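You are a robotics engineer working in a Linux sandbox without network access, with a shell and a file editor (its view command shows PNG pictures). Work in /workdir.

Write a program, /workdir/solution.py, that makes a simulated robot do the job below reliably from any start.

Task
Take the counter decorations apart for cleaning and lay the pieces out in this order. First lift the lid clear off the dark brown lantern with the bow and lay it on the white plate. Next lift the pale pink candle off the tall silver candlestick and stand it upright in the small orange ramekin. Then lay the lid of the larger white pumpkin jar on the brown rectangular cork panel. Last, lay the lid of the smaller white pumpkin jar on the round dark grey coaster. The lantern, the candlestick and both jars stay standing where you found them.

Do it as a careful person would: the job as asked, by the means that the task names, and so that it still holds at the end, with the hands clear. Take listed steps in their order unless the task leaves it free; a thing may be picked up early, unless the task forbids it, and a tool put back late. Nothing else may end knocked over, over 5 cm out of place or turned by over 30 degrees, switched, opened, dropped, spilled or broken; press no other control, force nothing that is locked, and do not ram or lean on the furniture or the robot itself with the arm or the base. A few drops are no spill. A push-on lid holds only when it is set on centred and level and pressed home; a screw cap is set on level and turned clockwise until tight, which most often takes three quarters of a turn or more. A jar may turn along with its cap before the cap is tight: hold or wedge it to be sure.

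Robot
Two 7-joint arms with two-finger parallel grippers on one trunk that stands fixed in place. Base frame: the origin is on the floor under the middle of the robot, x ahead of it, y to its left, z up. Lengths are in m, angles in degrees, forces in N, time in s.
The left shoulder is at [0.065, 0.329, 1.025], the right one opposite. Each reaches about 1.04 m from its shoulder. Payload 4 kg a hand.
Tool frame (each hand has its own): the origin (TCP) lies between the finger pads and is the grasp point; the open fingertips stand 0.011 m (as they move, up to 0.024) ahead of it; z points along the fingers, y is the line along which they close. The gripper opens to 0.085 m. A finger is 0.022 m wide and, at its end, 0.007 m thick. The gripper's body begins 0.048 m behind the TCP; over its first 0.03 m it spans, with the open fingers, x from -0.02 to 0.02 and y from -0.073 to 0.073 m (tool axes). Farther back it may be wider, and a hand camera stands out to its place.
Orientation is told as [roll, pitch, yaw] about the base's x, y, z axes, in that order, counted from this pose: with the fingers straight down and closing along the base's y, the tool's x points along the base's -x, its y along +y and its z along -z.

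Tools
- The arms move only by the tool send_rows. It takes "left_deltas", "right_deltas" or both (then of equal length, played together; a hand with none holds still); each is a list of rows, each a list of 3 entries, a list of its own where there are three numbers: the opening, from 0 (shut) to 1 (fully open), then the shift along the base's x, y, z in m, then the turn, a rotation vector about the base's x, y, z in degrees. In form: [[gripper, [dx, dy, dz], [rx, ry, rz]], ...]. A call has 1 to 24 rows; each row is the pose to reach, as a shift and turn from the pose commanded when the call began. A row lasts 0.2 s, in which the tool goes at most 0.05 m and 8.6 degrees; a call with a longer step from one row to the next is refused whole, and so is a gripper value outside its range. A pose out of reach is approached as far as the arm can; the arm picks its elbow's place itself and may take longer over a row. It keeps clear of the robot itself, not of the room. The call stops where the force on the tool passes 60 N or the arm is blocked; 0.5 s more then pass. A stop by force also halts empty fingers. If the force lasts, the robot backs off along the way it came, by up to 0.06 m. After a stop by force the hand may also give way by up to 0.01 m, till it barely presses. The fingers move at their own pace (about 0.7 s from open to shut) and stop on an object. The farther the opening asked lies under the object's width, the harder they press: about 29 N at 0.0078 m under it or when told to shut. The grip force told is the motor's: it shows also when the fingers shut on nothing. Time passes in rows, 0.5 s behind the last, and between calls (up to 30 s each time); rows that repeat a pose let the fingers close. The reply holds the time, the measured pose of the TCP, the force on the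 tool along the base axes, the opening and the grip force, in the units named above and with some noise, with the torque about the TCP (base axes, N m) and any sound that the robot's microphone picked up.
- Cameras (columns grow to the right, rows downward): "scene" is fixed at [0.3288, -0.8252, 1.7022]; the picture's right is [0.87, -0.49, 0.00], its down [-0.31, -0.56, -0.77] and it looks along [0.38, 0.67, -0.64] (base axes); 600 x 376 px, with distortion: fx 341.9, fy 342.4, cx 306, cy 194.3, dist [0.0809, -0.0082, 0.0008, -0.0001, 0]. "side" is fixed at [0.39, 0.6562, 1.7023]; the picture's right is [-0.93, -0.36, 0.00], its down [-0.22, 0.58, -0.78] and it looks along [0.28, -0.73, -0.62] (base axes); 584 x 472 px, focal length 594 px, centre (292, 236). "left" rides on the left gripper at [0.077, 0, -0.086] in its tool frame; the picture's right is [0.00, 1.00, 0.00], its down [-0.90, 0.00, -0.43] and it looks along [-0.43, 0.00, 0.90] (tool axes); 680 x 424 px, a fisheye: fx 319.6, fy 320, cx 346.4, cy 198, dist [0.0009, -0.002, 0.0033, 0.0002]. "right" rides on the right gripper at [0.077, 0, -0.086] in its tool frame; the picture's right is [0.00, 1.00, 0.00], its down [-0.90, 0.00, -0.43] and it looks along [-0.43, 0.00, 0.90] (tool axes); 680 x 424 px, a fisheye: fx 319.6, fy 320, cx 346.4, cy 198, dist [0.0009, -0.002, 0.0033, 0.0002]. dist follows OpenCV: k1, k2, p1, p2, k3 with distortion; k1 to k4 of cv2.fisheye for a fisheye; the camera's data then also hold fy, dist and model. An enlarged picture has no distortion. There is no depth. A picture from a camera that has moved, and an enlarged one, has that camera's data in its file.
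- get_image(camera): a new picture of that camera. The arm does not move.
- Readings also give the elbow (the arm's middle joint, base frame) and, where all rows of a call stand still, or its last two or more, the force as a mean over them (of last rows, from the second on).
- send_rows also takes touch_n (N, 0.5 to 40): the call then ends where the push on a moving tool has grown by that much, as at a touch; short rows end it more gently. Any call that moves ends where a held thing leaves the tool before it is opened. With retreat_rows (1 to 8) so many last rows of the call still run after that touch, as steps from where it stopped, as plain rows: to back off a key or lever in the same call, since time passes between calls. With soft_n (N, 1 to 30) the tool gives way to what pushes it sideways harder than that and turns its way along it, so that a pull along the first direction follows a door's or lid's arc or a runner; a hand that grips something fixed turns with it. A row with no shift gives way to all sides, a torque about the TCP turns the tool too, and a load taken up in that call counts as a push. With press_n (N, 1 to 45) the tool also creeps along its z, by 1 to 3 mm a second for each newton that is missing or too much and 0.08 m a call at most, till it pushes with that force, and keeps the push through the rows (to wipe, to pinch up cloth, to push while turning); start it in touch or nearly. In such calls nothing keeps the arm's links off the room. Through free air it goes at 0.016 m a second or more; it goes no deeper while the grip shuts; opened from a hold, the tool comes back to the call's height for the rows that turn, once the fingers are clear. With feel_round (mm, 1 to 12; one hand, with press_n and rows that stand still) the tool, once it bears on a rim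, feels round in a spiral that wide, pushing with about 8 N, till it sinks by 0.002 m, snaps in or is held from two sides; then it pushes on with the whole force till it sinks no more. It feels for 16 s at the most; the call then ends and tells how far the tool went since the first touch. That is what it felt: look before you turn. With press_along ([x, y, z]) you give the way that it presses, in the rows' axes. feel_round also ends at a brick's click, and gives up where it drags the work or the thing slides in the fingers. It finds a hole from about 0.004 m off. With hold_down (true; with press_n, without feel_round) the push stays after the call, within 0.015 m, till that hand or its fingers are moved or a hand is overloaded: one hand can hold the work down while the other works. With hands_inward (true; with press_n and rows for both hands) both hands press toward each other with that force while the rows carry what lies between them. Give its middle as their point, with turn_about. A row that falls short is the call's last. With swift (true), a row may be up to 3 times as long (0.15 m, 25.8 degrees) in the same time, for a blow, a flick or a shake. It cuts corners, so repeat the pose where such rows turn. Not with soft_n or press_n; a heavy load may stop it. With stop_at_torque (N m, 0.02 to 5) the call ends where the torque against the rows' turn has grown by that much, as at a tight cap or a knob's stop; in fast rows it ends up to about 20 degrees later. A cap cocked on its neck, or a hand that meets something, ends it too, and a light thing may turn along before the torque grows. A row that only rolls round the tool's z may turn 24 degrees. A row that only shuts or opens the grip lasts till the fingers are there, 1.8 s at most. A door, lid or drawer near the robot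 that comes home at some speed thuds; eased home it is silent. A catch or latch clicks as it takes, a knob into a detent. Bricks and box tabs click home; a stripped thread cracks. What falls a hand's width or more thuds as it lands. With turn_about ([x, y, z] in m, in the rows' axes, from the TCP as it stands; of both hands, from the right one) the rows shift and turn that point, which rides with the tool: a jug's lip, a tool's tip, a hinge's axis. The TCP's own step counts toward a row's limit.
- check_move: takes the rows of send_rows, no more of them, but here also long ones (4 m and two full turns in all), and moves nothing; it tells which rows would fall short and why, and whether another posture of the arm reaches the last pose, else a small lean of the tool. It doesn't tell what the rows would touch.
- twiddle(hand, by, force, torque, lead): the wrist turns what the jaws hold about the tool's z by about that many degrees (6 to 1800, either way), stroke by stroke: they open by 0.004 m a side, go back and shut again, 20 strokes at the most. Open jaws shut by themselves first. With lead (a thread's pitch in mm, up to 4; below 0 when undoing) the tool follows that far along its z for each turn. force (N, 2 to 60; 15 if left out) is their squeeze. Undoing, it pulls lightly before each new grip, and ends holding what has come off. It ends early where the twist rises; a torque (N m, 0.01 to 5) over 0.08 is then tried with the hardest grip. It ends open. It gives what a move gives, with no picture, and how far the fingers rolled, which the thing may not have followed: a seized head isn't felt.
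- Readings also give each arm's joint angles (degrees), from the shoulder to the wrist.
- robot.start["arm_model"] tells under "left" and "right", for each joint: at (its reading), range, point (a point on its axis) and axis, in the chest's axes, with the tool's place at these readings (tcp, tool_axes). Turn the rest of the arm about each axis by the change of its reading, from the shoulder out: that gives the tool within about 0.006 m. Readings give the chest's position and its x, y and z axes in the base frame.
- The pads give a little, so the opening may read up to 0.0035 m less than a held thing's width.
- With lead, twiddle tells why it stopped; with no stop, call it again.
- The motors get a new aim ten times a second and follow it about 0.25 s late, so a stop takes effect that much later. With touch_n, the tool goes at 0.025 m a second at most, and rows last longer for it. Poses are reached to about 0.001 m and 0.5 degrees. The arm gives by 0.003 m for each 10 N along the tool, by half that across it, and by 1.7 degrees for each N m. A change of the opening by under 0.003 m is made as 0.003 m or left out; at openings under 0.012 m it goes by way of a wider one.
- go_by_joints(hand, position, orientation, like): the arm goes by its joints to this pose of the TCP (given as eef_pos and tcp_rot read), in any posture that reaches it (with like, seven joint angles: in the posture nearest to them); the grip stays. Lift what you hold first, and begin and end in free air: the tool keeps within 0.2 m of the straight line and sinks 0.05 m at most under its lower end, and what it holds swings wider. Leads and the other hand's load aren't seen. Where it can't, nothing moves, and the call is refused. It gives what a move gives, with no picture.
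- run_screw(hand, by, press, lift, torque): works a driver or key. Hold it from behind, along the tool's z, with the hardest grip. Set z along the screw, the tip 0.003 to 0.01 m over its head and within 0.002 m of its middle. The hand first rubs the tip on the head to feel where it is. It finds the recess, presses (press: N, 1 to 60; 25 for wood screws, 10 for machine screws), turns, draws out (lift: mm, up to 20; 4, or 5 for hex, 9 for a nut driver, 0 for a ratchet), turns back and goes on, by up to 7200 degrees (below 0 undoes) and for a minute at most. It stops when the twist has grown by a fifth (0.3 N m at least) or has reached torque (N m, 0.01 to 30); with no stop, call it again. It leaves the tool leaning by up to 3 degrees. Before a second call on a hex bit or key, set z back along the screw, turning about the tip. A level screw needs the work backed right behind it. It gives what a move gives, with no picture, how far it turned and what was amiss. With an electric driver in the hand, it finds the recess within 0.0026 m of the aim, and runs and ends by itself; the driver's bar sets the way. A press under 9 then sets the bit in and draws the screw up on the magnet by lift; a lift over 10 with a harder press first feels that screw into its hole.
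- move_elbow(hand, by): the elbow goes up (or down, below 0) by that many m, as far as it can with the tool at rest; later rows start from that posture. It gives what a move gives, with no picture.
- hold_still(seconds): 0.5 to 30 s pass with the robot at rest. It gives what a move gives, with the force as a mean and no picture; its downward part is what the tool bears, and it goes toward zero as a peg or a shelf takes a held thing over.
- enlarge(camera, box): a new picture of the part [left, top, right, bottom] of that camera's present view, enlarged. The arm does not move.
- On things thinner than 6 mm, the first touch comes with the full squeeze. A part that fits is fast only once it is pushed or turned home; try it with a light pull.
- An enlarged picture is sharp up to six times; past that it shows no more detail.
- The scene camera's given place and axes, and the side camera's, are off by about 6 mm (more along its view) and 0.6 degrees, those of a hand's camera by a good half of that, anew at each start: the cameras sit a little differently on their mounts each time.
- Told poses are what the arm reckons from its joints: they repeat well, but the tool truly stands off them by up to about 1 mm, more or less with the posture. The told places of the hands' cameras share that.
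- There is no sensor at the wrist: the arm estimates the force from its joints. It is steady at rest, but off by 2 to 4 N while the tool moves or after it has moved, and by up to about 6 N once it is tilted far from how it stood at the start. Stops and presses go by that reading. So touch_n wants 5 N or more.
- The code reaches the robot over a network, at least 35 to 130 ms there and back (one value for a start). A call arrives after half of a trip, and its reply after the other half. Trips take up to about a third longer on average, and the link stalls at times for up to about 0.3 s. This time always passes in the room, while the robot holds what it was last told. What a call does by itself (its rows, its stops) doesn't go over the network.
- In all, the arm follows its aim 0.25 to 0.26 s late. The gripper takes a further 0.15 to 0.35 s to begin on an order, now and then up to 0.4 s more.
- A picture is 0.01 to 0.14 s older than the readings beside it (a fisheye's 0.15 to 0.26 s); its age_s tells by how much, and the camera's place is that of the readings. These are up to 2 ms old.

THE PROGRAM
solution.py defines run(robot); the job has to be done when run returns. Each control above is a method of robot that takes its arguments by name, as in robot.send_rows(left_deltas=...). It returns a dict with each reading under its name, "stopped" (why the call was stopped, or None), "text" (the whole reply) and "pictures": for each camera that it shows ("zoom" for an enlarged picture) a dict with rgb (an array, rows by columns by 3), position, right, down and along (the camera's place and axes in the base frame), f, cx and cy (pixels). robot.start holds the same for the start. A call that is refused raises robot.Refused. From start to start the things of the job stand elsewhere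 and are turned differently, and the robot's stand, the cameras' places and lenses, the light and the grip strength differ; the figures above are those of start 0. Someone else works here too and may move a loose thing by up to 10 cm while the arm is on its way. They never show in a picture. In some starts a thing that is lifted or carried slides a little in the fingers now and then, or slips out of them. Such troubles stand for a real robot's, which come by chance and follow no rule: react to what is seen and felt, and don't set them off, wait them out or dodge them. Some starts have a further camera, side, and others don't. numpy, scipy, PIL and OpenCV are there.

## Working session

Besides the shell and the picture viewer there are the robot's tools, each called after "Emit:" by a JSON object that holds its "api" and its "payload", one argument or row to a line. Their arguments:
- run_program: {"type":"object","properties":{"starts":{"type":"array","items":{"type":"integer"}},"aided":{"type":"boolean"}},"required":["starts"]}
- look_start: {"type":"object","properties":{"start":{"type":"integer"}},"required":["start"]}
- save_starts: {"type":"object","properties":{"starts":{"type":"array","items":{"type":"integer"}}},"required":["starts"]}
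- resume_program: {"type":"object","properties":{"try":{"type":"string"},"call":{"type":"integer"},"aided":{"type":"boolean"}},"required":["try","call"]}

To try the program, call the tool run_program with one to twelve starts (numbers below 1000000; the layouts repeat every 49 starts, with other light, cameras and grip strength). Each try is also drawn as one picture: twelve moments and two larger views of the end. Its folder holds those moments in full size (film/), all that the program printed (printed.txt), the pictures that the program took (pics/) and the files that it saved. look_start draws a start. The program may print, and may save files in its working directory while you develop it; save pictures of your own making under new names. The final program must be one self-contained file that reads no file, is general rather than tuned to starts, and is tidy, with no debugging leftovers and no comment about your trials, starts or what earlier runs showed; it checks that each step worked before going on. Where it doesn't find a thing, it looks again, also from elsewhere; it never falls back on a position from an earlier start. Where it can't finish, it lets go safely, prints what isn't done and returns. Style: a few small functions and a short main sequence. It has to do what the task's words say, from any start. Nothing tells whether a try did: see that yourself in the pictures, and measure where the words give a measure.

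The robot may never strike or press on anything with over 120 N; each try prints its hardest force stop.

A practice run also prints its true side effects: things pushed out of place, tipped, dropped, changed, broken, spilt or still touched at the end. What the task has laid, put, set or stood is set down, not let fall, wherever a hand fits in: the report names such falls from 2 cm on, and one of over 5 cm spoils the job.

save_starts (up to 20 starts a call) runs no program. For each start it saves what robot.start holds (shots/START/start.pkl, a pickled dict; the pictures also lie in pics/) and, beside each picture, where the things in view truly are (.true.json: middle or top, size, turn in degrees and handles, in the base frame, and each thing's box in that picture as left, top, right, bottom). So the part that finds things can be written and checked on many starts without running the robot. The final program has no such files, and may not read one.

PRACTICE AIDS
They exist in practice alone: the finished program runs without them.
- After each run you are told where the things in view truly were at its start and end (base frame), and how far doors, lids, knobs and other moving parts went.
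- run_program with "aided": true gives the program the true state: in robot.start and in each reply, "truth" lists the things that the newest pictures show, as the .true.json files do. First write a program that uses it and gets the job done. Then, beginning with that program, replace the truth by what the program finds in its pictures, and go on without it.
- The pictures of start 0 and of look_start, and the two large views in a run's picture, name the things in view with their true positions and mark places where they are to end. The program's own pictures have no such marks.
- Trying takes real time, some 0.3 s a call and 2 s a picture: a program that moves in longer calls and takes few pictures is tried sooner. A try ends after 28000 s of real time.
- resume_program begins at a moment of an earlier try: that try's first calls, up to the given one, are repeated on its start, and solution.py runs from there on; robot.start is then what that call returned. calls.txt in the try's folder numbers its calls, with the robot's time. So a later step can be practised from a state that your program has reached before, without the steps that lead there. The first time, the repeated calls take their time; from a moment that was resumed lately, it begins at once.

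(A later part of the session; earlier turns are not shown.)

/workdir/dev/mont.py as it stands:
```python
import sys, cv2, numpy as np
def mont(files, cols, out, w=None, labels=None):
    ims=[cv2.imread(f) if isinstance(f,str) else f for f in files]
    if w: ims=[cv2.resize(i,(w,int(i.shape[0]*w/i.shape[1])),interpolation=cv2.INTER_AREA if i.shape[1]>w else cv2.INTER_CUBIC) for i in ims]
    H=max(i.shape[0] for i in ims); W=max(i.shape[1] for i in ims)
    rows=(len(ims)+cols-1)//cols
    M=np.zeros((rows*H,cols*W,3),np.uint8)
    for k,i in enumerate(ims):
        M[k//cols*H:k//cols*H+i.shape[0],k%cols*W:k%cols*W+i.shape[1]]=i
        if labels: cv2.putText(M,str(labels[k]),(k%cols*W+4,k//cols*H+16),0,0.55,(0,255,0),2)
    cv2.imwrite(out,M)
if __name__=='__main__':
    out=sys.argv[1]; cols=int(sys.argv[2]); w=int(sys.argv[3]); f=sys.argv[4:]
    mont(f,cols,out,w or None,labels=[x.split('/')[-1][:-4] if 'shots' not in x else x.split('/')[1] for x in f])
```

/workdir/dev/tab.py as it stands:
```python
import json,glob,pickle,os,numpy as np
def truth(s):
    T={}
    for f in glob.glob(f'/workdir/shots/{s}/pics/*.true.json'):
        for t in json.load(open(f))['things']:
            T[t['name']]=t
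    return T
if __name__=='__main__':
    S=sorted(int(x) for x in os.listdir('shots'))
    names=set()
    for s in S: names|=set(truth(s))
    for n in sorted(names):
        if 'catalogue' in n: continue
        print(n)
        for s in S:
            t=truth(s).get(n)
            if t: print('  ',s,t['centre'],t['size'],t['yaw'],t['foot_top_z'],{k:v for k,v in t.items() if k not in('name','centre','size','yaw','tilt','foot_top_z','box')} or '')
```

```bash
cd /workdir; cat > dev/tab2.py <<'E'
import sys; sys.path.insert(0,'dev')
from tab import *
S=sorted(int(x) for x in os.listdir('shots'))
names=set()
for s in S: names|=set(truth(s))
print(names)
for s in S:
    T=truth(s)
    L=np.array(T['lantern lid']['centre'][:2])
    st=pickle.load(open(f'shots/{s}/start.pkl','rb'))
    o=f"{s:2d} L={L} {T['lantern lid']['yaw']} "
    for n in ['mauve cone candle','large pumpkin jar lid','small pumpkin jar lid','orange ramekin','side plate','blistered cork panel','slate coaster']:
        t=T.get(n)
        o+= ('%s(%.3f %.3f)'%(n.split()[-1][:3],*(np.array(t['centre'][:2])-L))+(' %4d '%t['yaw'] if 'cork' in n else ' ')) if t else ' -- '
    print(o, st['pictures']['scene']['position'].round(2), 'side' in st['pictures'], st['left_eef_pos'][:2])
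for s in S:
    for n,t in truth(s).items():
        if 'sewing' in n or 'size' not in t: print(s,t); break
print(truth(0).keys())
E
python3 dev/tab2.py | cut -c1-260 | head -48
```

```text
{'side plate', 'silver candlestick', 'orange ramekin', 'sewing basket lid', 'blistered cork panel', 'brown candle lantern', 'home catalogue', 'mauve cone candle', 'lantern lid', 'large pumpkin jar lid', 'small pumpkin jar lid', 'wicker sewing basket', 'slate c
 0 L=[0.67 0.15] -90.0 can(0.000 0.170) lid(0.260 -0.330) lid(0.230 -0.545) ram(0.212 0.037) pla(-0.020 -0.220) pan(-0.010 -0.434) -176 coa(-0.087 -0.632)  [ 0.33 -0.83  1.7 ] True [0.3732, 0.3357]
 1 L=[0.62 0.15] -90.0 can(0.000 0.170) lid(0.260 -0.330) lid(0.230 -0.545) ram(0.356 -0.106) pla(-0.020 -0.220) pan(0.000 -0.410)    0 coa(0.038 -0.581)  [ 0.35 -0.56  1.93] True [0.3738, 0.3352]
 2 L=[0.67 0.25] -90.0 can(0.000 0.170) lid(0.260 -0.330) lid(0.230 -0.545) ram(0.156 -0.027) pla(-0.020 -0.220) pan(0.000 -0.410)    0 coa(0.047 -0.589)  [ 0.35 -0.16  2.02] True [0.3734, 0.3356]
 3 L=[0.62 0.2 ] -90.0 can(0.000 0.170) lid(0.260 -0.330) lid(0.230 -0.545) ram(0.206 -0.068) pla(-0.020 -0.220) pan(0.000 -0.410)    0 coa(-0.051 -0.555)  [ 0.35 -0.09  2.04] True [0.374, 0.3354]
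 4 L=[0.62 0.15] -90.0 can(0.000 0.170) lid(0.260 -0.330) lid(0.230 -0.545) ram(0.169 -0.082) pla(-0.066 -0.217) pan(0.000 -0.410)    0 coa(-0.025 -0.551)  [ 0.51 -0.1   2.08] True [0.3737, 0.3356]
 5 L=[0.67 0.15] -90.0 can(0.000 0.170) lid(0.260 -0.330) lid(0.230 -0.545) ram(0.163 0.082) pla(-0.020 -0.220) pan(0.000 -0.410)    0 coa(0.060 -0.612)  [ 0.32 -0.07  2.07] True [0.3737, 0.3353]
 6 L=[0.62 0.2 ] -90.0 can(0.000 0.170) lid(0.260 -0.330) lid(0.230 -0.545) ram(0.334 -0.134) pla(-0.064 -0.190) pan(-0.033 -0.382)    2 coa(0.040 -0.573)  [0.43 0.05 2.06] True [0.3738, 0.3353]
 7 L=[0.67 0.25] -90.0 can(0.000 0.170) lid(0.260 -0.330) lid(0.230 -0.545) ram(0.147 -0.067) pla(-0.020 -0.220) pan(0.000 -0.410)    0 coa(-0.033 -0.634)  [0.44 0.03 2.08] True [0.3738, 0.3354]
 8 L=[0.67 0.25] -90.0 can(0.000 0.170) lid(0.260 -0.330) lid(0.230 -0.545) ram(0.285 -0.130) pla(-0.020 -0.220) pan(0.000 -0.410)    0 coa(-0.059 -0.599)  [0.54 0.09 2.08] True [0.3738, 0.3364]
 9 L=[0.67 0.25] -90.0 can(0.000 0.170) lid(0.260 -0.330) lid(0.230 -0.545) ram(0.288 -0.133) pla(-0.020 -0.220) pan(0.000 -0.410)    0 coa(-0.033 -0.636)  [0.41 0.08 2.06] True [0.3735, 0.3354]
10 L=[0.62 0.2 ] -90.0 can(0.000 0.170) lid(0.260 -0.330) lid(0.230 -0.545) ram(0.216 -0.033) pla(-0.065 -0.246) pan(-0.041 -0.440)  178 coa(0.055 -0.588)  [0.35 0.12 2.05] True [0.3737, 0.3357]
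11 L=[0.62 0.2 ] -90.0 can(0.000 0.170) lid(0.260 -0.330) lid(0.230 -0.545) ram(0.152 0.021) pla(-0.047 -0.197) pan(0.000 -0.410)    0 coa(0.037 -0.614)  [0.3  0.05 2.04] True [0.3737, 0.3355]
12 L=[0.62 0.2 ] -90.0 can(0.000 0.170) lid(0.260 -0.330) lid(0.230 -0.545) ram(0.149 0.076) pla(-0.011 -0.205) pan(-0.049 -0.415)   12 coa(-0.006 -0.594)  [ 0.37 -0.23  2.03] True [0.3729, 0.3353]
13 L=[0.67 0.2 ] -90.0 can(0.000 0.170) lid(0.260 -0.330) lid(0.230 -0.545) ram(0.154 0.019) pla(-0.065 -0.211) pan(0.000 -0.410)    0 coa(0.039 -0.557)  [ 0.43 -0.07  2.05] True [0.3737, 0.3355]
14 L=[0.67 0.2 ] -90.0 can(0.000 0.170) lid(0.260 -0.330) lid(0.230 -0.545) ram(0.162 -0.058) pla(-0.059 -0.217) pan(-0.056 -0.428)    8 coa(0.022 -0.631)  [ 0.38 -0.02  2.06] True [0.3736, 0.3357]
15 L=[0.62 0.2 ] -90.0 can(0.000 0.170) lid(0.260 -0.330) lid(0.230 -0.545) ram(0.165 0.030) pla(-0.020 -0.220) pan(0.000 -0.410)    0 coa(-0.039 -0.576)  [ 0.49 -0.03  2.07] True [0.3729, 0.3354]
16 L=[0.62 0.15] -90.0 can(0.000 0.170) lid(0.260 -0.330) lid(0.230 -0.545) ram(0.290 -0.105) pla(-0.020 -0.220) pan(0.000 -0.410)    0 coa(-0.047 -0.631)  [ 0.33 -0.81  1.73] True [0.3737, 0.3357]
17 L=[0.62 0.2 ] -90.0 can(0.000 0.170) lid(0.260 -0.330) lid(0.230 -0.545) ram(0.165 0.003) pla(-0.058 -0.216) pan(0.000 -0.410)    0 coa(-0.053 -0.552)  [0.34 0.21 2.01] True [0.3739, 0.3361]
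18 L=[0.62 0.2 ] -90.0 can(0.000 0.170) lid(0.260 -0.330) lid(0.230 -0.545) ram(0.191 -0.027) pla(-0.020 -0.220) pan(-0.042 -0.413)    3 coa(-0.098 -0.588)  [ 0.33 -0.03  2.04] True [0.3738, 0.3355]
19 L=[0.62 0.15] -90.0 can(0.000 0.170) lid(0.260 -0.330) lid(0.230 -0.545) ram(0.191 -0.014) pla(-0.062 -0.233) pan(0.000 -0.410)    0 coa(-0.077 -0.586)  [0.34 0.09 2.03] True [0.3735, 0.3356]
20 L=[0.62 0.2 ] -90.0 can(0.000 0.170) lid(0.260 -0.330) lid(0.230 -0.545) ram(0.196 -0.099) pla(-0.025 -0.209) pan(-0.084 -0.502)   82 coa(0.059 -0.537)  [ 0.32 -0.05  2.04] True [0.3736, 0.3356]
21 L=[0.62 0.2 ] -90.0 can(0.000 0.170) lid(0.260 -0.330) lid(0.230 -0.545) ram(0.327 -0.146) pla(-0.020 -0.220) pan(0.000 -0.410)    0 coa(-0.051 -0.537)  [ 0.41 -0.02  2.04] True [0.3732, 0.3362]
22 L=[0.62 0.15] -90.0 can(0.000 0.170) lid(0.260 -0.330) lid(0.230 -0.545) ram(0.338 -0.150) pla(-0.063 -0.206) pan(0.000 -0.410)    0 coa(0.059 -0.544)  [ 0.41 -0.09  2.06] True [0.3738, 0.3352]
23 L=[0.62 0.15] -90.0 can(0.000 0.170) lid(0.260 -0.330) lid(0.230 -0.545) ram(0.176 -0.017) pla(-0.020 -0.220) pan(-0.049 -0.454) -150 coa(0.012 -0.630)  [0.36 0.04 2.06] True [0.3732, 0.3354]
24 L=[0.62 0.2 ] -90.0 can(0.000 0.170) lid(0.260 -0.330) lid(0.230 -0.545) ram(0.172 -0.139) pla(-0.020 -0.220) pan(-0.053 -0.412) -176 coa(-0.073 -0.617)  [ 0.38 -0.23  2.05] True [0.3734, 0.3357]
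25 L=[0.62 0.2 ] -90.0 can(0.000 0.170) lid(0.260 -0.330) lid(0.230 -0.545) ram(0.206 -0.131) pla(-0.068 -0.220) pan(0.000 -0.410)    0 coa(-0.071 -0.578)  [0.38 0.08 2.04] True [0.3738, 0.336]
26 L=[0.62 0.2 ] -90.0 can(0.000 0.170) lid(0.260 -0.330) lid(0.230 -0.545) ram(0.196 0.000) pla(-0.020 -0.220) pan(0.000 -0.410)    0 coa(0.001 -0.542)  [ 0.32 -0.16  2.01] True [0.3735, 0.3356]
27 L=[0.62 0.2 ] -90.0 can(0.000 0.170) lid(0.260 -0.330) lid(0.230 -0.545) ram(0.194 -0.124) pla(-0.027 -0.213) pan(0.000 -0.410)    0 coa(0.002 -0.615)  [ 0.25 -1.    1.95] True [0.3734, 0.336]
28 L=[0.62 0.2 ] -90.0 can(0.000 0.170) lid(0.260 -0.330) lid(0.230 -0.545) ram(0.225 -0.065) pla(0.004 -0.197) pan(-0.018 -0.425)  -18 coa(-0.036 -0.618)  [ 0.31 -0.2   2.03] True [0.3736, 0.3357]
29 L=[0.62 0.2 ] -90.0 can(0.000 0.170) lid(0.260 -0.330) lid(0.230 -0.545) ram(0.179 0.068) pla(-0.020 -0.220) pan(0.000 -0.410)    0 coa(-0.022 -0.605)  [ 0.39 -0.27  2.03] True [0.3733, 0.335]
30 L=[0.62 0.2 ] -90.0 can(0.000 0.170) lid(0.260 -0.330) lid(0.230 -0.545) ram(0.192 0.066) pla(-0.020 -0.220) pan(0.000 -0.410)    0 coa(0.053 -0.620)  [0.41 0.06 2.07] True [0.3742, 0.3354]
31 L=[0.67 0.2 ] -90.0 can(0.000 0.170) lid(0.260 -0.330) lid(0.230 -0.545) ram(0.194 0.048) pla(-0.067 -0.230) pan(0.000 -0.410)    0 coa(-0.058 -0.546)  [0.44 0.24 2.03] True [0.3736, 0.3356]
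32 L=[0.62 0.2 ] -90.0 can(0.000 0.170) lid(0.260 -0.330) lid(0.230 -0.545) ram(0.164 0.016) pla(-0.020 -0.220) pan(0.000 -0.410)    0 coa(-0.076 -0.583)  [ 0.35 -0.1   2.04] True [0.374, 0.3349]
33 L=[0.62 0.2 ] -90.0 can(0.000 0.170) lid(0.260 -0.330) lid(0.230 -0.545) ram(0.260 -0.125) pla(-0.020 -0.220) pan(0.000 -0.410)    0 coa(-0.094 -0.538)  [ 0.33 -0.14  2.05] True [0.3741, 0.3352]
34 L=[0.62 0.2 ] -90.0 can(0.000 0.170) lid(0.260 -0.330) lid(0.230 -0.545) ram(0.212 0.069) pla(-0.020 -0.220) pan(0.000 -0.410)    0 coa(-0.103 -0.578)  [ 0.44 -0.12  2.07] True [0.3739, 0.3357]
35 L=[0.62 0.2 ] -90.0 can(0.000 0.170) lid(0.260 -0.330) lid(0.230 -0.545) ram(0.138 -0.023) pla(-0.061 -0.207) pan(-0.020 -0.429)  174 coa(-0.077 -0.623)  [ 0.38 -0.08  2.07] True [0.3739, 0.3359]
2 {'name': 'sewing basket lid', 'centre': [0.679, -0.59, 1.094], 'handles': [[0.67, -0.59, 1.147]], 'moves': 'turns', 'axis': [0.0, 1.0, 0.0], 'pivot': [0.768, -0.59, 1.083], 'now': -0.0, 'shut_open': [0.0, 100.0]}
3 {'name': 'sewing basket lid', 'centre': [0.629, -0.64, 1.094], 'handles': [[0.62, -0.64, 1.147]], 'moves': 'turns', 'axis': [0.0, 1.0, 0.0], 'pivot': [0.718, -0.64, 1.083], 'now': -0.0, 'shut_open': [0.0, 100.0]}
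6 {'name': 'sewing basket lid', 'centre': [0.629, -0.64, 1.094], 'handles': [[0.62, -0.64, 1.147]], 'moves': 'turns', 'axis': [0.0, 1.0, 0.0], 'pivot': [0.718, -0.64, 1.083], 'now': -0.0, 'shut_open': [0.0, 100.0]}
7 {'name': 'sewing basket lid', 'centre': [0.679, -0.59, 1.094], 'handles': [[0.67, -0.59, 1.147]], 'moves': 'turns', 'axis': [0.0, 1.0, 0.0], 'pivot': [0.768, -0.59, 1.083], 'now': -0.0, 'shut_open': [0.0, 100.0]}
8 {'name': 'sewing basket lid', 'centre': [0.679, -0.59, 1.094], 'handles': [[0.67, -0.59, 1.147]], 'moves': 'turns', 'axis': [0.0, 1.0, 0.0], 'pivot': [0.768, -0.59, 1.083], 'now': -0.0, 'shut_open': [0.0, 100.0]}
9 {'name': 'sewing basket lid', 'centre': [0.679, -0.59, 1.094], 'handles': [[0.67, -0.59, 1.147]], 'moves': 'turns', 'axis': [0.0, 1.0, 0.0], 'pivot': [0.768, -0.59, 1.083], 'now': -0.0, 'shut_open': [0.0, 100.0]}
10 {'name': 'sewing basket lid', 'centre': [0.629, -0.64, 1.094], 'handles': [[0.62, -0.64, 1.147]], 'moves': 'turns', 'axis': [0.0, 1.0, 0.0], 'pivot': [0.718, -0.64, 1.083], 'now': -0.0, 'shut_open': [0.0, 100.0]}
11 {'name': 'sewing basket lid', 'centre': [0.629, -0.64, 1.094], 'handles': [[0.62, -0.64, 1.147]], 'moves': 'turns', 'axis': [0.0, 1.0, 0.0], 'pivot': [0.718, -0.64, 1.083], 'now': -0.0, 'shut_open': [0.0, 100.0]}
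12 {'name': 'sewing basket lid', 'centre': [0.629, -0.64, 1.094], 'handles': [[0.62, -0.64, 1.147]], 'moves': 'turns', 'axis': [0.0, 1.0, 0.0], 'pivot': [0.718, -0.64, 1.083], 'now': -0.0, 'shut_open': [0.0, 100.0]}
13 {'name': 'sewing basket lid', 'centre': [0.679, -0.64, 1.094], 'handles': [[0.67, -0.64, 1.147]], 'moves': 'turns', 'axis': [0.0, 1.0, 0.0], 'pivot': [0.768, -0.64, 1.083], 'now': -0.0, 'shut_open': [0.0, 100.0]}
14 {'name': 'sewing basket lid', 'centre': [0.679, -0.64, 1.094], 'handles': [[0.67, -0.64, 1.147]], 'moves': 'turns', 'axis': [0.0, 1.0, 0.0], 'pivot': [0.768, -0.64, 1.083], 'now': -0.0, 'shut_open': [0.0, 100.0]}
```

```bash
cd /workdir; cat > solution.py <<'E'
import numpy as np, cv2, pickle
def run(robot):
    T={t['name']:t for t in robot.start['truth']} if isinstance(robot.start['truth'],list) else None
    print(type(robot.start['truth']), str(robot.start['truth'])[:1500])
    print([m for m in dir(robot) if not m.startswith('_')])
    for cam in ('side','scene'):
        p=robot.start['pictures'][cam]
        for n in ('lantern lid','mauve cone candle','large pumpkin jar lid','small pumpkin jar lid','orange ramekin'):
            if n not in T: continue
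            c=np.array(T[n]['centre'])-p['position']
            u=p['cx']+p['f']*(c@p['right'])/(c@p['along']); v=p['cy']+p['f']*(c@p['down'])/(c@p['along'])
            r=p['f']*0.11/np.linalg.norm(c)
            try:
                o=robot.enlarge(camera=cam,box=[int(u-r),int(v-r),int(u+r),int(v+r)])
                z=o['pictures']['zoom']; print(cam,n,{a:(b.shape if a=='rgb' else b) for a,b in z.items()}, list(o.keys()), o['text'][:300])
            except robot.Refused as e: print(cam,n,e)
E
```

```text
(no output)
```

Emit:
{"api": "run_program", "payload": {
  "starts": [0,2],
  "aided": true
}}

```text
start 0: the program ran to its end; ended at 1 s after 10 calls; force stops 0; side effects: none; picture: runs/003_start0/film.png
truly, at the start (base frame, m): lantern lid middle [0.67, 0.15, 1.154], turned -90.0 degrees; side plate middle [0.65, -0.07, 0.925], turned -90.0 degrees; mauve cone candle middle [0.67, 0.32, 1.265], turned -90.0 degrees; orange ramekin middle [0.882, 0.187, 0.938], turned 70.0 degrees; large pumpkin jar lid middle [0.93, -0.18, 1.131], turned -90.0 degrees; blistered cork panel middle [0.66, -0.284, 0.922], turned -176.0 degrees; small pumpkin jar lid middle [0.9, -0.395, 1.111], turned -90.0 degrees; slate coaster middle [0.583, -0.482, 0.918], turned 87.0 degrees; silver candlestick middle [0.67, 0.32, 1.065], turned -90.0 degrees; brown candle lantern middle [0.662, 0.15, 1.057], turned -90.0 degrees; home catalogue middle [0.668, 0.593, 0.991], turned -96.0 degrees; home catalogue middle [0.669, 0.574, 0.952], turned -86.0 degrees; home catalogue middle [0.68, 0.583, 0.979], turned -90.0 degrees; home catalogue middle [0.682, 0.576, 0.967], turned -89.0 degrees; home catalogue middle [0.674, 0.581, 0.937], turned -86.0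 degrees; home catalogue middle [0.67, 0.586, 0.923], turned -95.0 degrees
truly, at the end (base frame, m): lantern lid middle [0.67, 0.15, 1.154], turned -90.0 degrees; side plate middle [0.65, -0.07, 0.925], turned -90.0 degrees; mauve cone candle middle [0.67, 0.32, 1.265], turned -90.0 degrees; orange ramekin middle [0.882, 0.187, 0.938], turned 70.0 degrees; large pumpkin jar lid middle [0.93, -0.18, 1.131], turned -90.0 degrees; blistered cork panel middle [0.66, -0.284, 0.922], turned -176.0 degrees; small pumpkin jar lid middle [0.9, -0.395, 1.111], turned -90.0 degrees; slate coaster middle [0.583, -0.482, 0.918], turned 87.0 degrees; silver candlestick middle [0.67, 0.32, 1.065], turned -90.0 degrees; brown candle lantern middle [0.662, 0.15, 1.057], turned -90.0 degrees; home catalogue middle [0.668, 0.593, 0.991], turned -96.0 degrees; home catalogue middle [0.669, 0.574, 0.952], turned -86.0 degrees; home catalogue middle [0.68, 0.583, 0.979], turned -90.0 degrees; home catalogue middle [0.682, 0.576, 0.967], turned -89.0 degrees; home catalogue middle [0.674, 0.581, 0.937], turned -86.0 degrees; home catalogue middle [0.67, 0.586, 0.923], turned -95.0 degrees
mekin {'position': array([0.39  , 0.6562, 1.7023]), 'right': array([-0.9343, -0.3565,  0.    ]), 'down': array([-0.2224,  0.5828, -0.7816]), 'along': array([ 0.2786, -0.7302, -0.6238]), 'f': 2190.0, 'cx': 963.1, 'cy': -254.4, 'age_s': 0.079, 'rgb': (472, 584, 3)} ['stopped', 'text', '3.69 times; it has an f, cx and cy of its own', 'truth', 'pictures'] 3.69 times; it has an f, cx and cy of its own
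scene lantern lid {'position': array([ 0.3288, -0.8252,  1.7022]), 'right': array([ 0.8721, -0.4894,  0.    ]), 'down': array([-0.3117, -0.5555, -0.7708]), 'along': array([ 0.3772,  0.6722, -0.637 ]), 'f': 2029.5, 'cx': 624.5, 'cy': 590.6, 'age_s': 0.046, 'rgb': (377, 600, 3)} ['stopped', 'text', '5.94 times; it has an f, cx and cy of its own', 'truth', 'pictures'] 5.94 times; it has an f, cx and cy of its own
scene mauve cone candle {'position': array([ 0.3288, -0.8252,  1.7022]), 'right': array([ 0.8721, -0.4894,  0.    ]), 'down': array([-0.3117, -0.5555, -0.7708]), 'along': array([ 0.3772,  0.6722, -0.637 ]), 'f': 2191.1, 'cx': 783.6, 'cy': 935.2, 'age_s': 0.059, 'rgb': (377, 600, 3)} ['stopped', 'text', '6.41 times; it has an f, cx and cy of its own', 'truth', 'pictures'] 6.41 times; it has an f, cx and cy of its own
scene large pumpkin jar lid {'position': array([ 0.3288, -0.8252,  1.7022]), 'right': array([ 0.8721, -0.4894,  0.    ]), 'down': array([-0.3117, -0.5555, -0.7708]), 'along': array([ 0.3772,  0.6722, -0.637 ]), 'f': 1823.0, 'cx': -65.5, 'cy': 378.2, 'age_s': 0.063, 'rgb': (377, 600, 3)} ['stopped', 'text', '5.33 times; it has an f, cx and cy of its own', 'truth', 'pictures'] 5.33 times; it has an f, cx and cy of its own
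scene small pumpkin jar lid {'position': array([ 0.3288, -0.8252,  1.7022]), 'right': array([ 0.8721, -0.4894,  0.    ]), 'down': array([-0.3117, -0.5555, -0.7708]), 'along': array([ 0.3772,  0.6722, -0.637 ]), 'f': 1600.0, 'cx': -215.7, 'cy': 122.3, 'age_s': 0.066, 'rgb': (377, 600, 3)} ['stopped', 'text', '4.68 times; it has an f, cx and cy of its own', 'truth', 'pictures'] 4.68 times; it has an f, cx and cy of its own
scene orange ramekin {'position': array([ 0.3288, -0.8252,  1.7022]), 'right': array([ 0.8721, -0.4894,  0.    ]), 'down': array([-0.3117, -0.5555, -0.7708]), 'along': array([ 0.3772,  0.6722, -0.637 ]), 'f': 2349.3, 'cx': 327.3, 'cy': 440.2, 'age_s': 0.069, 'rgb': (377, 600, 3)} ['stopped', 'text', '6.87 times; it has an f, cx and cy of its own', 'truth', 'pictures'] 6.87 times; it has an f, cx and cy of its own

start 2: the program ran to its end; ended at 1 s after 10 calls; force stops 0; side effects: none; picture: runs/003_start2/film.png
truly, at the start (base frame, m): lantern lid middle [0.67, 0.25, 1.154], turned -90.0 degrees; side plate middle [0.65, 0.03, 0.925], turned -90.0 degrees; mauve cone candle middle [0.67, 0.42, 1.265], turned -90.0 degrees; orange ramekin middle [0.826, 0.223, 0.938], turned 163.0 degrees; large pumpkin jar lid middle [0.93, -0.08, 1.131], turned -90.0 degrees; blistered cork panel middle [0.67, -0.16, 0.922], turned 0.0 degrees; small pumpkin jar lid middle [0.9, -0.295, 1.111], turned -90.0 degrees; slate coaster middle [0.717, -0.339, 0.918], turned -73.0 degrees; brown candle lantern middle [0.662, 0.25, 1.057], turned -90.0 degrees; silver candlestick middle [0.67, 0.42, 1.065], turned -90.0 degrees; sewing basket lid middle [0.679, -0.59, 1.094], turned to -0.0 degrees (shut 0.0, open 100.0); wicker sewing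 basket middle [0.68, -0.59, 0.997], turned -90.0 degrees
truly, at the end (base frame, m): lantern lid middle [0.67, 0.25, 1.154], turned -90.0 degrees; side plate middle [0.65, 0.03, 0.925], turned -90.0 degrees; mauve cone candle middle [0.67, 0.42, 1.265], turned -90.0 degrees; orange ramekin middle [0.826, 0.223, 0.938], turned 163.0 degrees; large pumpkin jar lid middle [0.93, -0.08, 1.131], turned -90.0 degrees; blistered cork panel middle [0.67, -0.16, 0.922], turned 0.0 degrees; small pumpkin jar lid middle [0.9, -0.295, 1.111], turned -90.0 degrees; slate coaster middle [0.717, -0.339, 0.918], turned -73.0 degrees; brown candle lantern middle [0.662, 0.25, 1.057], turned -90.0 degrees; silver candlestick middle [0.67, 0.42, 1.065], turned -90.0 degrees; sewing basket lid middle [0.679, -0.59, 1.094], turned to -0.0 degrees (shut 0.0, open 100.0); wicker sewing basket middle [0.68, -0.59, 0.997], turned -90.0 degrees
truly, parts that move: sewing basket lid turns from 0 (shut) to 100 (open) degrees: -0 at the start, -0 to -0 on the way, -0 at the end
kin {'position': array([ 0.5653, -0.7488,  1.6816]), 'right': array([ 0.9711, -0.2385,  0.    ]), 'down': array([-0.1481, -0.603 , -0.7838]), 'along': array([ 0.187 ,  0.7612, -0.621 ]), 'f': 2689.7, 'cx': 247.2, 'cy': 328.6, 'age_s': 0.124, 'rgb': (472, 584, 3)} ['stopped', 'text', '5.97 times; it has an f, cx and cy of its own', 'truth', 'pictures'] 5.97 times; it has an f, cx and cy of its own
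scene lantern lid {'position': array([ 0.3544, -0.1622,  2.0177]), 'right': array([ 0.4738, -0.8807,  0.    ]), 'down': array([-0.8269, -0.4448, -0.344 ]), 'along': array([ 0.3029,  0.163 , -0.939 ]), 'f': 1731.5, 'cx': 678.2, 'cy': 449.8, 'age_s': 0.127, 'rgb': (377, 600, 3)} ['stopped', 'text', '4.04 times; it has an f, cx and cy of its own', 'truth', 'pictures'] 4.04 times; it has an f, cx and cy of its own
scene mauve cone candle {'position': array([ 0.3544, -0.1622,  2.0177]), 'right': array([ 0.4738, -0.8807,  0.    ]), 'down': array([-0.8269, -0.4448, -0.344 ]), 'along': array([ 0.3029,  0.163 , -0.939 ]), 'f': 1748.2, 'cx': 994.3, 'cy': 688.3, 'age_s': 0.107, 'rgb': (377, 600, 3)} ['stopped', 'text', '4.07 times; it has an f, cx and cy of its own', 'truth', 'pictures'] 4.07 times; it has an f, cx and cy of its own
scene large pumpkin jar lid {'position': array([ 0.3544, -0.1622,  2.0177]), 'right': array([ 0.4738, -0.8807,  0.    ]), 'down': array([-0.8269, -0.4448, -0.344 ]), 'along': array([ 0.3029,  0.163 , -0.939 ]), 'f': 1832.2, 'cx': -53.9, 'cy': 559.9, 'age_s': 0.133, 'rgb': (377, 600, 3)} ['stopped', 'text', '4.27 times; it has an f, cx and cy of its own', 'truth', 'pictures'] 4.27 times; it has an f, cx and cy of its own
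scene small pumpkin jar lid {'position': array([ 0.3544, -0.1622,  2.0177]), 'right': array([ 0.4738, -0.8807,  0.    ]), 'down': array([-0.8269, -0.4448, -0.344 ]), 'along': array([ 0.3029,  0.163 , -0.939 ]), 'f': 1852.8, 'cx': -387.9, 'cy': 339.2, 'age_s': 0.127, 'rgb': (377, 600, 3)} ['stopped', 'text', '4.32 times; it has an f, cx and cy of its own', 'truth', 'pictures'] 4.32 times; it has an f, cx and cy of its own
scene orange ramekin {'position': array([ 0.3544, -0.1622,  2.0177]), 'right': array([ 0.4738, -0.8807,  0.    ]), 'down': array([-0.8269, -0.4448, -0.344 ]), 'along': array([ 0.3029,  0.163 , -0.939 ]), 'f': 2140.9, 'cx': 503.8, 'cy': 522.1, 'age_s': 0.129, 'rgb': (377, 600, 3)} ['stopped', 'text', '4.99 times; it has an f, cx and cy of its own', 'truth', 'pictures'] 4.99 times; it has an f, cx and cy of its own
```

```bash
cd /workdir; ls runs/003_start0 runs/003_start0/pics; head -c 2500 runs/003_start0/printed.txt | tail -c 1300; python3 dev/mont.py dev/m1.png 3 0 runs/003_start0/pics/00{1,2,3,5}_*.png runs/003_start2/pics/00{1,2}_*.png
```

```text
runs/003_start0:
calls.txt
film
film.png
pics
printed.txt
solution.py

runs/003_start0/pics:
000_left.json
000_left.png
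000_right.json
000_right.png
000_scene.json
000_scene.png
000_side.json
000_side.png
001_zoom.json
001_zoom.png
002_zoom.json
002_zoom.png
003_zoom.json
003_zoom.png
004_zoom.json
004_zoom.png
005_zoom.json
005_zoom.png
006_zoom.json
006_zoom.png
007_zoom.json
007_zoom.png
008_zoom.json
008_zoom.png
009_zoom.json
009_zoom.png
010_zoom.json
010_zoom.png
er candlestick', 'centre': [0.67, 0.32, 1.065], 'size': [0.124, 0.124, 0.3], 'yaw': -90.0, 'tilt': 0, 'foot_top_z': [0.915, 1.215]}, {'name': 'brown candle lantern', 'centre': [0.662, 0.15, 1.057], 'size': [0.15, 0.136, 0.285], 'yaw': -90.0, 'tilt': 0, 'foot_top_z': [0.915, 1.2]}, {'name': 'home catalogue', 'centr
['Refused', 'start']
side lantern lid {'position': array([0.39  , 0.6562, 1.7023]), 'right': array([-0.9343, -0.3565,  0.    ]), 'down': array([-0.2224,  0.5828, -0.7816]), 'along': array([ 0.2786, -0.7302, -0.6238]), 'f': 1709.3, 'cx': 469.0, 'cy': 83.5, 'age_s': 0.076, 'rgb': (472, 584, 3)} ['stopped', 'text', '2.88 times; it has an f, cx and cy of its own', 'truth', 'pictures'] 2.88 times; it has an f, cx and cy of its own
side mauve cone candle {'position': array([0.39  , 0.6562, 1.7023]), 'right': array([-0.9343, -0.3565,  0.    ]), 'down': array([-0.2224,  0.5828, -0.7816]), 'along': array([ 0.2786, -0.7302, -0.6238]), 'f': 1328.6, 'cx': 608.5, 'cy': 51.5, 'age_s': 0.089, 'rgb': (472, 584, 3)} ['stopped', 'text', '2.24 times; it has an f, cx and cy of its own', 'truth', 'pictures'] 2.24 times; it has an f, cx and cy of its own
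side large pumpkin jar lid {'position': array([0.39  , 0.6562, 1.7023]), 'right': array([-0.9343, -0.3565,  0.    ]), 'down': array([-0.222
```

View /workdir/dev/m1.png

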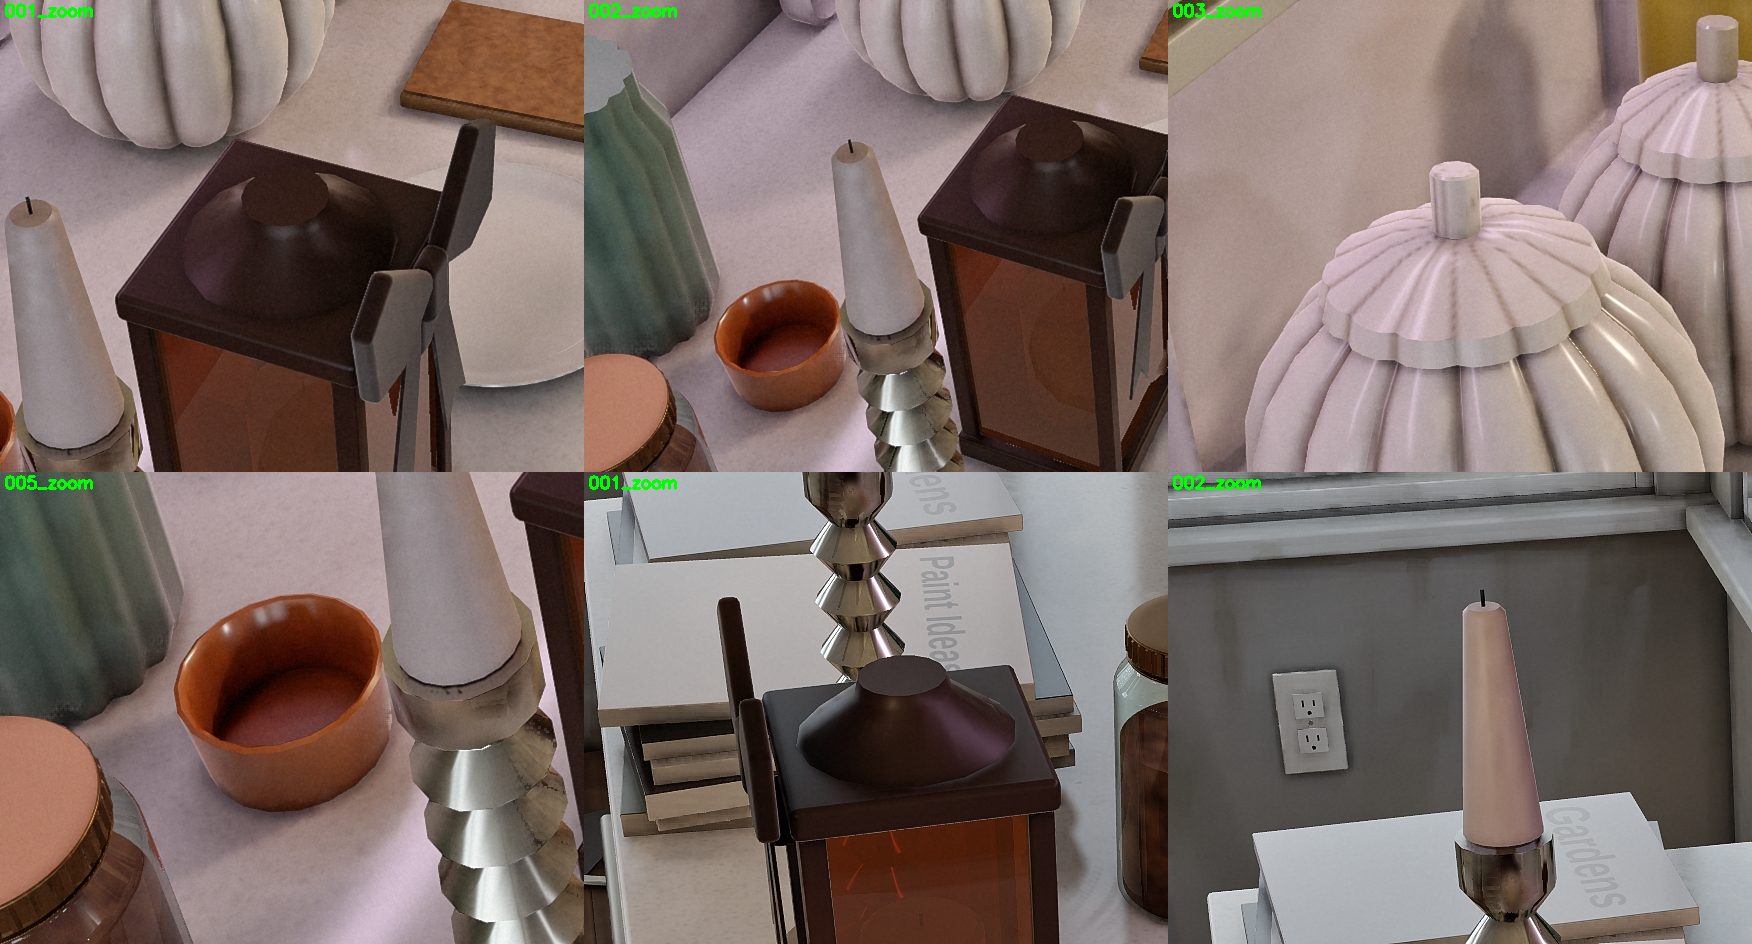

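```bash
cd /workdir; cat > dev/geo.py <<'E'
import numpy as np, cv2, json, pickle, glob, os
def load(path):
    p=json.load(open(path+'.json'))
    for k in ('position','right','down','along','dist'):
        if k in p: p[k]=np.array(p[k],float)
    p['rgb']=cv2.imread(path+'.png')[:,:,::-1].copy()
    return p
def start(s): return pickle.load(open(f'/workdir/shots/{s}/start.pkl','rb'))
def axes(p): return np.array([p['right'],p['down'],p['along']])
def project(p,P):
    P=np.asarray(P,float); c=(P-p['position'])@axes(p).T
    x,y,z=c[...,0],c[...,1],c[...,2]
    m=p.get('model')
    if m=='fisheye':
        r=np.hypot(x,y)+1e-12; t=np.arctan2(r,z); k=p['dist']; t2=t*t
        s=t*(1+t2*(k[0]+t2*(k[1]+t2*(k[2]+t2*k[3]))))/r; a,b=x*s,y*s
    else:
        z=np.maximum(z,1e-3); a,b=x/z,y/z
        if m=='radial':
            k1,k2,p1,p2,k3=p['dist']; r2=a*a+b*b; g=1+r2*(k1+r2*(k2+r2*k3))
            a,b=a*g+2*p1*a*b+p2*(r2+2*a*a), b*g+p1*(r2+2*b*b)+2*p2*a*b
    return np.stack([p['cx']+p['f']*a,p['cy']+p.get('fy',p['f'])*b],-1)
def rays(p,uv):
    uv=np.asarray(uv,float).reshape(-1,1,2)
    K=np.array([[p['f'],0,p['cx']],[0,p.get('fy',p['f']),p['cy']],[0,0,1]])
    m=p.get('model')
    if m=='fisheye': n=cv2.fisheye.undistortPoints(uv,K,np.array(p['dist']))
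    else: n=cv2.undistortPoints(uv,K,np.array(p['dist']) if m else None)
    d=np.c_[n.reshape(-1,2),np.ones(len(n))]@axes(p)
    return d/np.linalg.norm(d,axis=1,keepdims=True)
def onplane(p,uv,val,ax=2):
    d=rays(p,uv); return p['position']+d*((val-p['position'][ax])/d[:,ax])[:,None]
def draw(img,p,P,col=(0,255,0),closed=False,s=1):
    uv=(project(p,P)+0.5)*s-0.5
    cv2.polylines(img,[np.round(uv*8).astype(np.int32)],closed,col,1,cv2.LINE_AA,3)
def circ(c,r,n=48):
    a=np.linspace(0,2*np.pi,n); return np.array(c)+np.c_[r*np.cos(a),r*np.sin(a),0*a]
E
cat > dev/cab.py <<'E'
import sys; sys.path.insert(0,'dev')
from geo import *
# cabinet lower edge pixels (start, cam, px, offset x of stand relative to L=0.67)
obs=[(0,'scene',(400,98),0),(0,'scene',(590,203),0),(0,'side',(100,128),0),(0,'side',(20,182),0),(5,'scene',(300,50),0),(7,'scene',(300,64),0),(4,'side',(500,228),-0.05)]
A=[];b=[]
for s,c,uv,off in obs:
    p=start(s)['pictures'][c]; d=rays(p,[uv])[0]; o=p['position']-[off,0,0]
    n=np.array([d[2],-d[0]]); n/=np.linalg.norm(n); A.append(n); b.append(n@o[[0,2]])
A=np.array(A);b=np.array(b); x=np.linalg.lstsq(A,b,rcond=None)[0]; print(x,A@x-b)
p=start(5)['pictures']['scene']; print(onplane(p,[(300,293),(100,274)],0.915))
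p=start(0)['pictures']['side']; print(onplane(p,[(80,240)],0.915))
E
python3 dev/cab.py
```

```text
[0.77811674 1.4144007 ] [ 0.01448168  0.00882881 -0.01034594 -0.00580763  0.0024309   0.00690628
 -0.01563191]
[[ 0.49503732 -0.03981577  0.915     ]
 [ 0.49952897  0.41110938  0.915     ]]
[[ 1.15420648 -0.09349551  0.915     ]]
```

```bash
cd /workdir; cat > dev/base.py <<'E'
import numpy as np, cv2, pickle
from scipy.spatial.transform import Rotation as Rot
DOWN=np.diag([-1.,1.,-1.])
def orient(az,tilt,roll=180):
    return (Rot.from_euler('z',az,degrees=True)*Rot.from_euler('y',-tilt,degrees=True)*Rot.from_euler('z',roll,degrees=True)).as_matrix()@DOWN
class Arm:
    def __init__(s,robot,side):
        s.r=robot; s.side=side; s.grip=1.0; s.note(robot.start)
    def note(s,o):
        s.o=o; s.p=np.array(o[s.side+'_eef_pos']); s.R=Rot.from_euler('xyz',o[s.side+'_tcp_rot'],degrees=True).as_matrix()@DOWN
        s.q=np.array(o[s.side+'_joint angles']); s.w=o[s.side+'_width']; s.F=np.array(o[s.side+'_wrist_force'])
    def rows(s,rows,**k):
        o=s.r.send_rows(**{s.side+'_deltas':rows},**k); s.note(o); return o
    def go(s,p=None,R=None,grip=None,step=0.04,turn=7.5,**k):
        p=s.p if p is None else np.array(p,float); R=s.R if R is None else R
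        if grip is not None: s.grip=grip
        while True:
            d=p-s.p; rv=Rot.from_matrix(R@s.R.T).as_rotvec(degrees=True)
            n=max(1,int(np.ceil(max(np.linalg.norm(d)/step,np.linalg.norm(rv)/turn))))
            o=s.rows([[s.grip,(d*i/n).tolist(),(rv*i/n).tolist()] for i in range(1,min(n,24)+1)],**k)
            if n<=24 or o['stopped']: return o
    def info(s,tag=''):
        print(tag,s.side,'p',s.p,'q',s.q,'elbow',s.o[s.side+'_elbow'],'w',s.w,'F',s.F,'ff',s.o[s.side+'_finger_force'],s.o['stopped'],'t',s.o['clock'])
def project(p,P):
    P=np.asarray(P,float); c=(P-p['position'])@np.array([p['right'],p['down'],p['along']]).T
    x,y,z=c[...,0],c[...,1],c[...,2]
    m=p.get('model')
    if m=='fisheye':
        r=np.hypot(x,y)+1e-12; t=np.arctan2(r,z); k=p['dist']; t2=t*t
        s=t*(1+t2*(k[0]+t2*(k[1]+t2*(k[2]+t2*k[3]))))/r; a,b=x*s,y*s
    else:
        z=np.maximum(z,1e-3); a,b=x/z,y/z
        if m=='radial':
            k1,k2,p1,p2,k3=p['dist']; r2=a*a+b*b; g=1+r2*(k1+r2*(k2+r2*k3))
            a,b=a*g+2*p1*a*b+p2*(r2+2*a*a), b*g+p1*(r2+2*b*b)+2*p2*a*b
    return np.stack([p['cx']+p['f']*a,p['cy']+p.get('fy',p['f'])*b],-1)
def zoom(robot,cam,P,rad):
    p=robot.get_image(camera=cam)['pictures'][cam]
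    u,v=project(p,P); r=p['f']*rad/np.linalg.norm(P-p['position'])
    try: return robot.enlarge(camera=cam,box=[int(u-r),int(v-r),int(u+r),int(v+r)])['pictures']['zoom']
    except robot.Refused as e: print('zoom',e)
def truth(o): return {t['name']:np.array(t['centre']) for t in o['truth']}
E
cat > dev/e1.py <<'E'
def run(robot):
    T=truth(robot.start); L=T['lantern lid']
    a=Arm(robot,'left'); b=Arm(robot,'right')
    for arm,sg in ((a,1),(b,1)):
        arm.go(R=orient(0,0,90)); arm.info()
        o=arm.go(R=orient(0,0,180)); arm.info()
    print(o['text'], list(o['pictures']))
    for arm in (a,b):
        arm.go([0.45,arm.p[1],1.27],orient(0,40)); arm.info()
        robot.get_image(camera=arm.side)
    a.go([L[0]-0.17,L[1]+0.05,1.2],orient(0,75)); a.info()
    zoom(robot,'left',L+[0,0,0.01],0.06)
    zoom(robot,'left',T['mauve cone candle'],0.07)
    P=T['large pumpkin jar lid']
    b.go([P[0]-0.25,P[1]-0.1,1.15],orient(0,80)); b.info()
    zoom(robot,'right',P,0.07)
    zoom(robot,'right',T['small pumpkin jar lid'],0.07)
    zoom(robot,'side',b.p-[0.1,0,0],0.17)
    zoom(robot,'scene',b.p-[0.1,0,0],0.17)
    print(robot.check_move(right_deltas=[[1,[0.1,0,0],[0,0,0]],[1,[0.6,0,0],[0,0,0]]]))
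E
cat dev/base.py dev/e1.py > solution.py
```

```text
(no output)
```

Emit:
{"api": "run_program", "payload": {
  "starts": [2],
  "aided": true
}}

```text
start 2: the program ran to its end; ended at 18 s after 23 calls; force stops 0; side effects: none; picture: runs/004_start2/film.png
truly, at the start (base frame, m): lantern lid middle [0.67, 0.25, 1.154], turned -90.0 degrees; side plate middle [0.65, 0.03, 0.925], turned -90.0 degrees; mauve cone candle middle [0.67, 0.42, 1.265], turned -90.0 degrees; orange ramekin middle [0.826, 0.223, 0.938], turned 163.0 degrees; large pumpkin jar lid middle [0.93, -0.08, 1.131], turned -90.0 degrees; blistered cork panel middle [0.67, -0.16, 0.922], turned 0.0 degrees; small pumpkin jar lid middle [0.9, -0.295, 1.111], turned -90.0 degrees; slate coaster middle [0.717, -0.339, 0.918], turned -73.0 degrees; brown candle lantern middle [0.662, 0.25, 1.057], turned -90.0 degrees; silver candlestick middle [0.67, 0.42, 1.065], turned -90.0 degrees; sewing basket lid middle [0.679, -0.59, 1.094], turned to -0.0 degrees (shut 0.0, open 100.0); wicker sewing basket middle [0.68, -0.59, 0.997], turned -90.0 degrees
truly, at the end (base frame, m): lantern lid middle [0.67, 0.25, 1.154], turned -90.0 degrees; side plate middle [0.65, 0.03, 0.925], turned -90.0 degrees; mauve cone candle middle [0.67, 0.42, 1.265], turned -90.0 degrees; orange ramekin middle [0.826, 0.223, 0.938], turned 163.0 degrees; large pumpkin jar lid middle [0.93, -0.08, 1.131], turned -90.0 degrees; blistered cork panel middle [0.67, -0.16, 0.922], turned 0.0 degrees; small pumpkin jar lid middle [0.9, -0.295, 1.111], turned -90.0 degrees; slate coaster middle [0.717, -0.339, 0.918], turned -73.0 degrees; small pumpkin jar middle [0.9, -0.295, 0.998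], turned -90.0 degrees; large pumpkin jar middle [0.93, -0.08, 1.007], turned -90.0 degrees; brown candle lantern middle [0.662, 0.25, 1.057], turned -90.0 degrees; silver candlestick middle [0.67, 0.42, 1.065], turned -90.0 degrees; baking cabinet top drawer middle [0.771, -0.272, 0.773], slid to 0.0 (shut 0.0, open 0.42); sewing basket lid middle [0.679, -0.59, 1.094], turned to -0.0 degrees (shut 0.0, open 100.0); wicker sewing basket middle [0.68, -0.59, 0.997], turned -90.0 degrees; yellow vase middle [0.98, -0.48, 1.025], turned -90.0 degrees
truly, parts that move: sewing basket lid turns from 0 (shut) to 100 (open) degrees: -0 at the start, -0 to -0 on the way, -0 at the end; baking cabinet top drawer slides from 0 (shut) to 420 (open) mm: 0 at the start, 0 to 0 on the way, 0 at the end
ose from here)', 'truth': [{'name': 'lantern lid', 'centre': [0.67, 0.25, 1.154], 'size': [0.12, 0.12, 0.045], 'yaw': -90.0, 'tilt': 0, 'foot_top_z': [1.132, 1.177]}, {'name': 'side plate', 'centre': [0.65, 0.03, 0.925], 'size': [0.2, 0.197, 0.02], 'yaw': -90.0, 'tilt': 0, 'foot_top_z': [0.915, 0.935]}, {'name': 'mauve cone candle', 'centre': [0.67, 0.42, 1.265], 'size': [0.036, 0.036, 0.1], 'yaw': -90.0, 'tilt': 0, 'foot_top_z': [1.215, 1.315]}, {'name': 'orange ramekin', 'centre': [0.826, 0.223, 0.938], 'size': [0.088, 0.088, 0.045], 'yaw': 163.0, 'tilt': 0, 'foot_top_z': [0.915, 0.96]}, {'name': 'large pumpkin jar lid', 'centre': [0.93, -0.08, 1.131], 'size': [0.134, 0.134, 0.061], 'yaw': -90.0, 'tilt': 0, 'foot_top_z': [1.1, 1.161]}, {'name': 'blistered cork panel', 'centre': [0.67, -0.16, 0.922], 'size': [0.24, 0.12, 0.015], 'yaw': 0.0, 'tilt': 0, 'foot_top_z': [0.915, 0.93]}, {'name': 'small pumpkin jar lid', 'centre': [0.9, -0.295, 1.111], 'size': [0.115, 0.115, 0.061], 'yaw':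 -90.0, 'tilt': 0, 'foot_top_z': [1.08, 1.141]}, {'name': 'slate coaster', 'centre': [0.717, -0.339, 0.918], 'size': [0.096, 0.096, 0.007], 'yaw': -73.0, 'tilt': 0, 'foot_top_z': [0.915, 0.922]}, {'name': 'small pumpkin jar', 'centre': [0.9, -0.295, 0.998], 'size': [0.192, 0.187, 0.165], 'yaw': -90.0, 'tilt': 0, 'foot_top_z': [0.915, 1.08]}, {'name': 'large pumpkin jar', 'centre': [0.93, -0.08, 1.007], 'size': [0.226, 0.22, 0.185], 'yaw': -90.0, 'tilt': 0, 'foot_top_z': [0.915, 1.1]}, {'name': 'brown candle lantern', 'centre': [0.662, 0.25, 1.057], 'size': [0.15, 0.136, 0.285], 'yaw': -90.0, 'tilt': 0, 'foot_top_z': [0.915, 1.2]}, {'name': 'silver candlestick', 'centre': [0.67, 0.42, 1.065], 'size': [0.124, 0.124, 0.3], 'yaw': -90.0, 'tilt': 0, 'foot_top_z': [0.915, 1.215]}, {'name': 'baking cabinet top drawer', 'centre': [0.771, -0.272, 0.773], 'handles': [[0.518, -0.272, 0.806]], 'moves': 'slides', 'axis': [-1.0, 0.0, 0.0], 'now': 0.0, 'shut_open': [0.0, 0.42]}, {'name': 'sewing basket lid', 'centre': [0.679, -0.59, 1.094], 'handles': [[0.67, -0.59, 1.147]], 'moves': 'turns', 'axis': [0.0, 1.0, 0.0], 'pivot': [0.768, -0.59, 1.083], 'now': -0.0, 'shut_open': [0.0, 100.0]}, {'name': 'wicker sewing basket', 'centre': [0.68, -0.59, 0.997], 'size': [0.25, 0.17, 0.165], 'yaw': -90.0, 'tilt': 0, 'foot_top_z': [0.915, 1.08]}, {'name': 'yellow vase', 'centre': [0.98, -0.48, 1.025], 'size': [0.116, 0.113, 0.221], 'yaw': -90.0, 'tilt': 0, 'foot_top_z': [0.915, 1.136]}], 'pictures': {}}
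```

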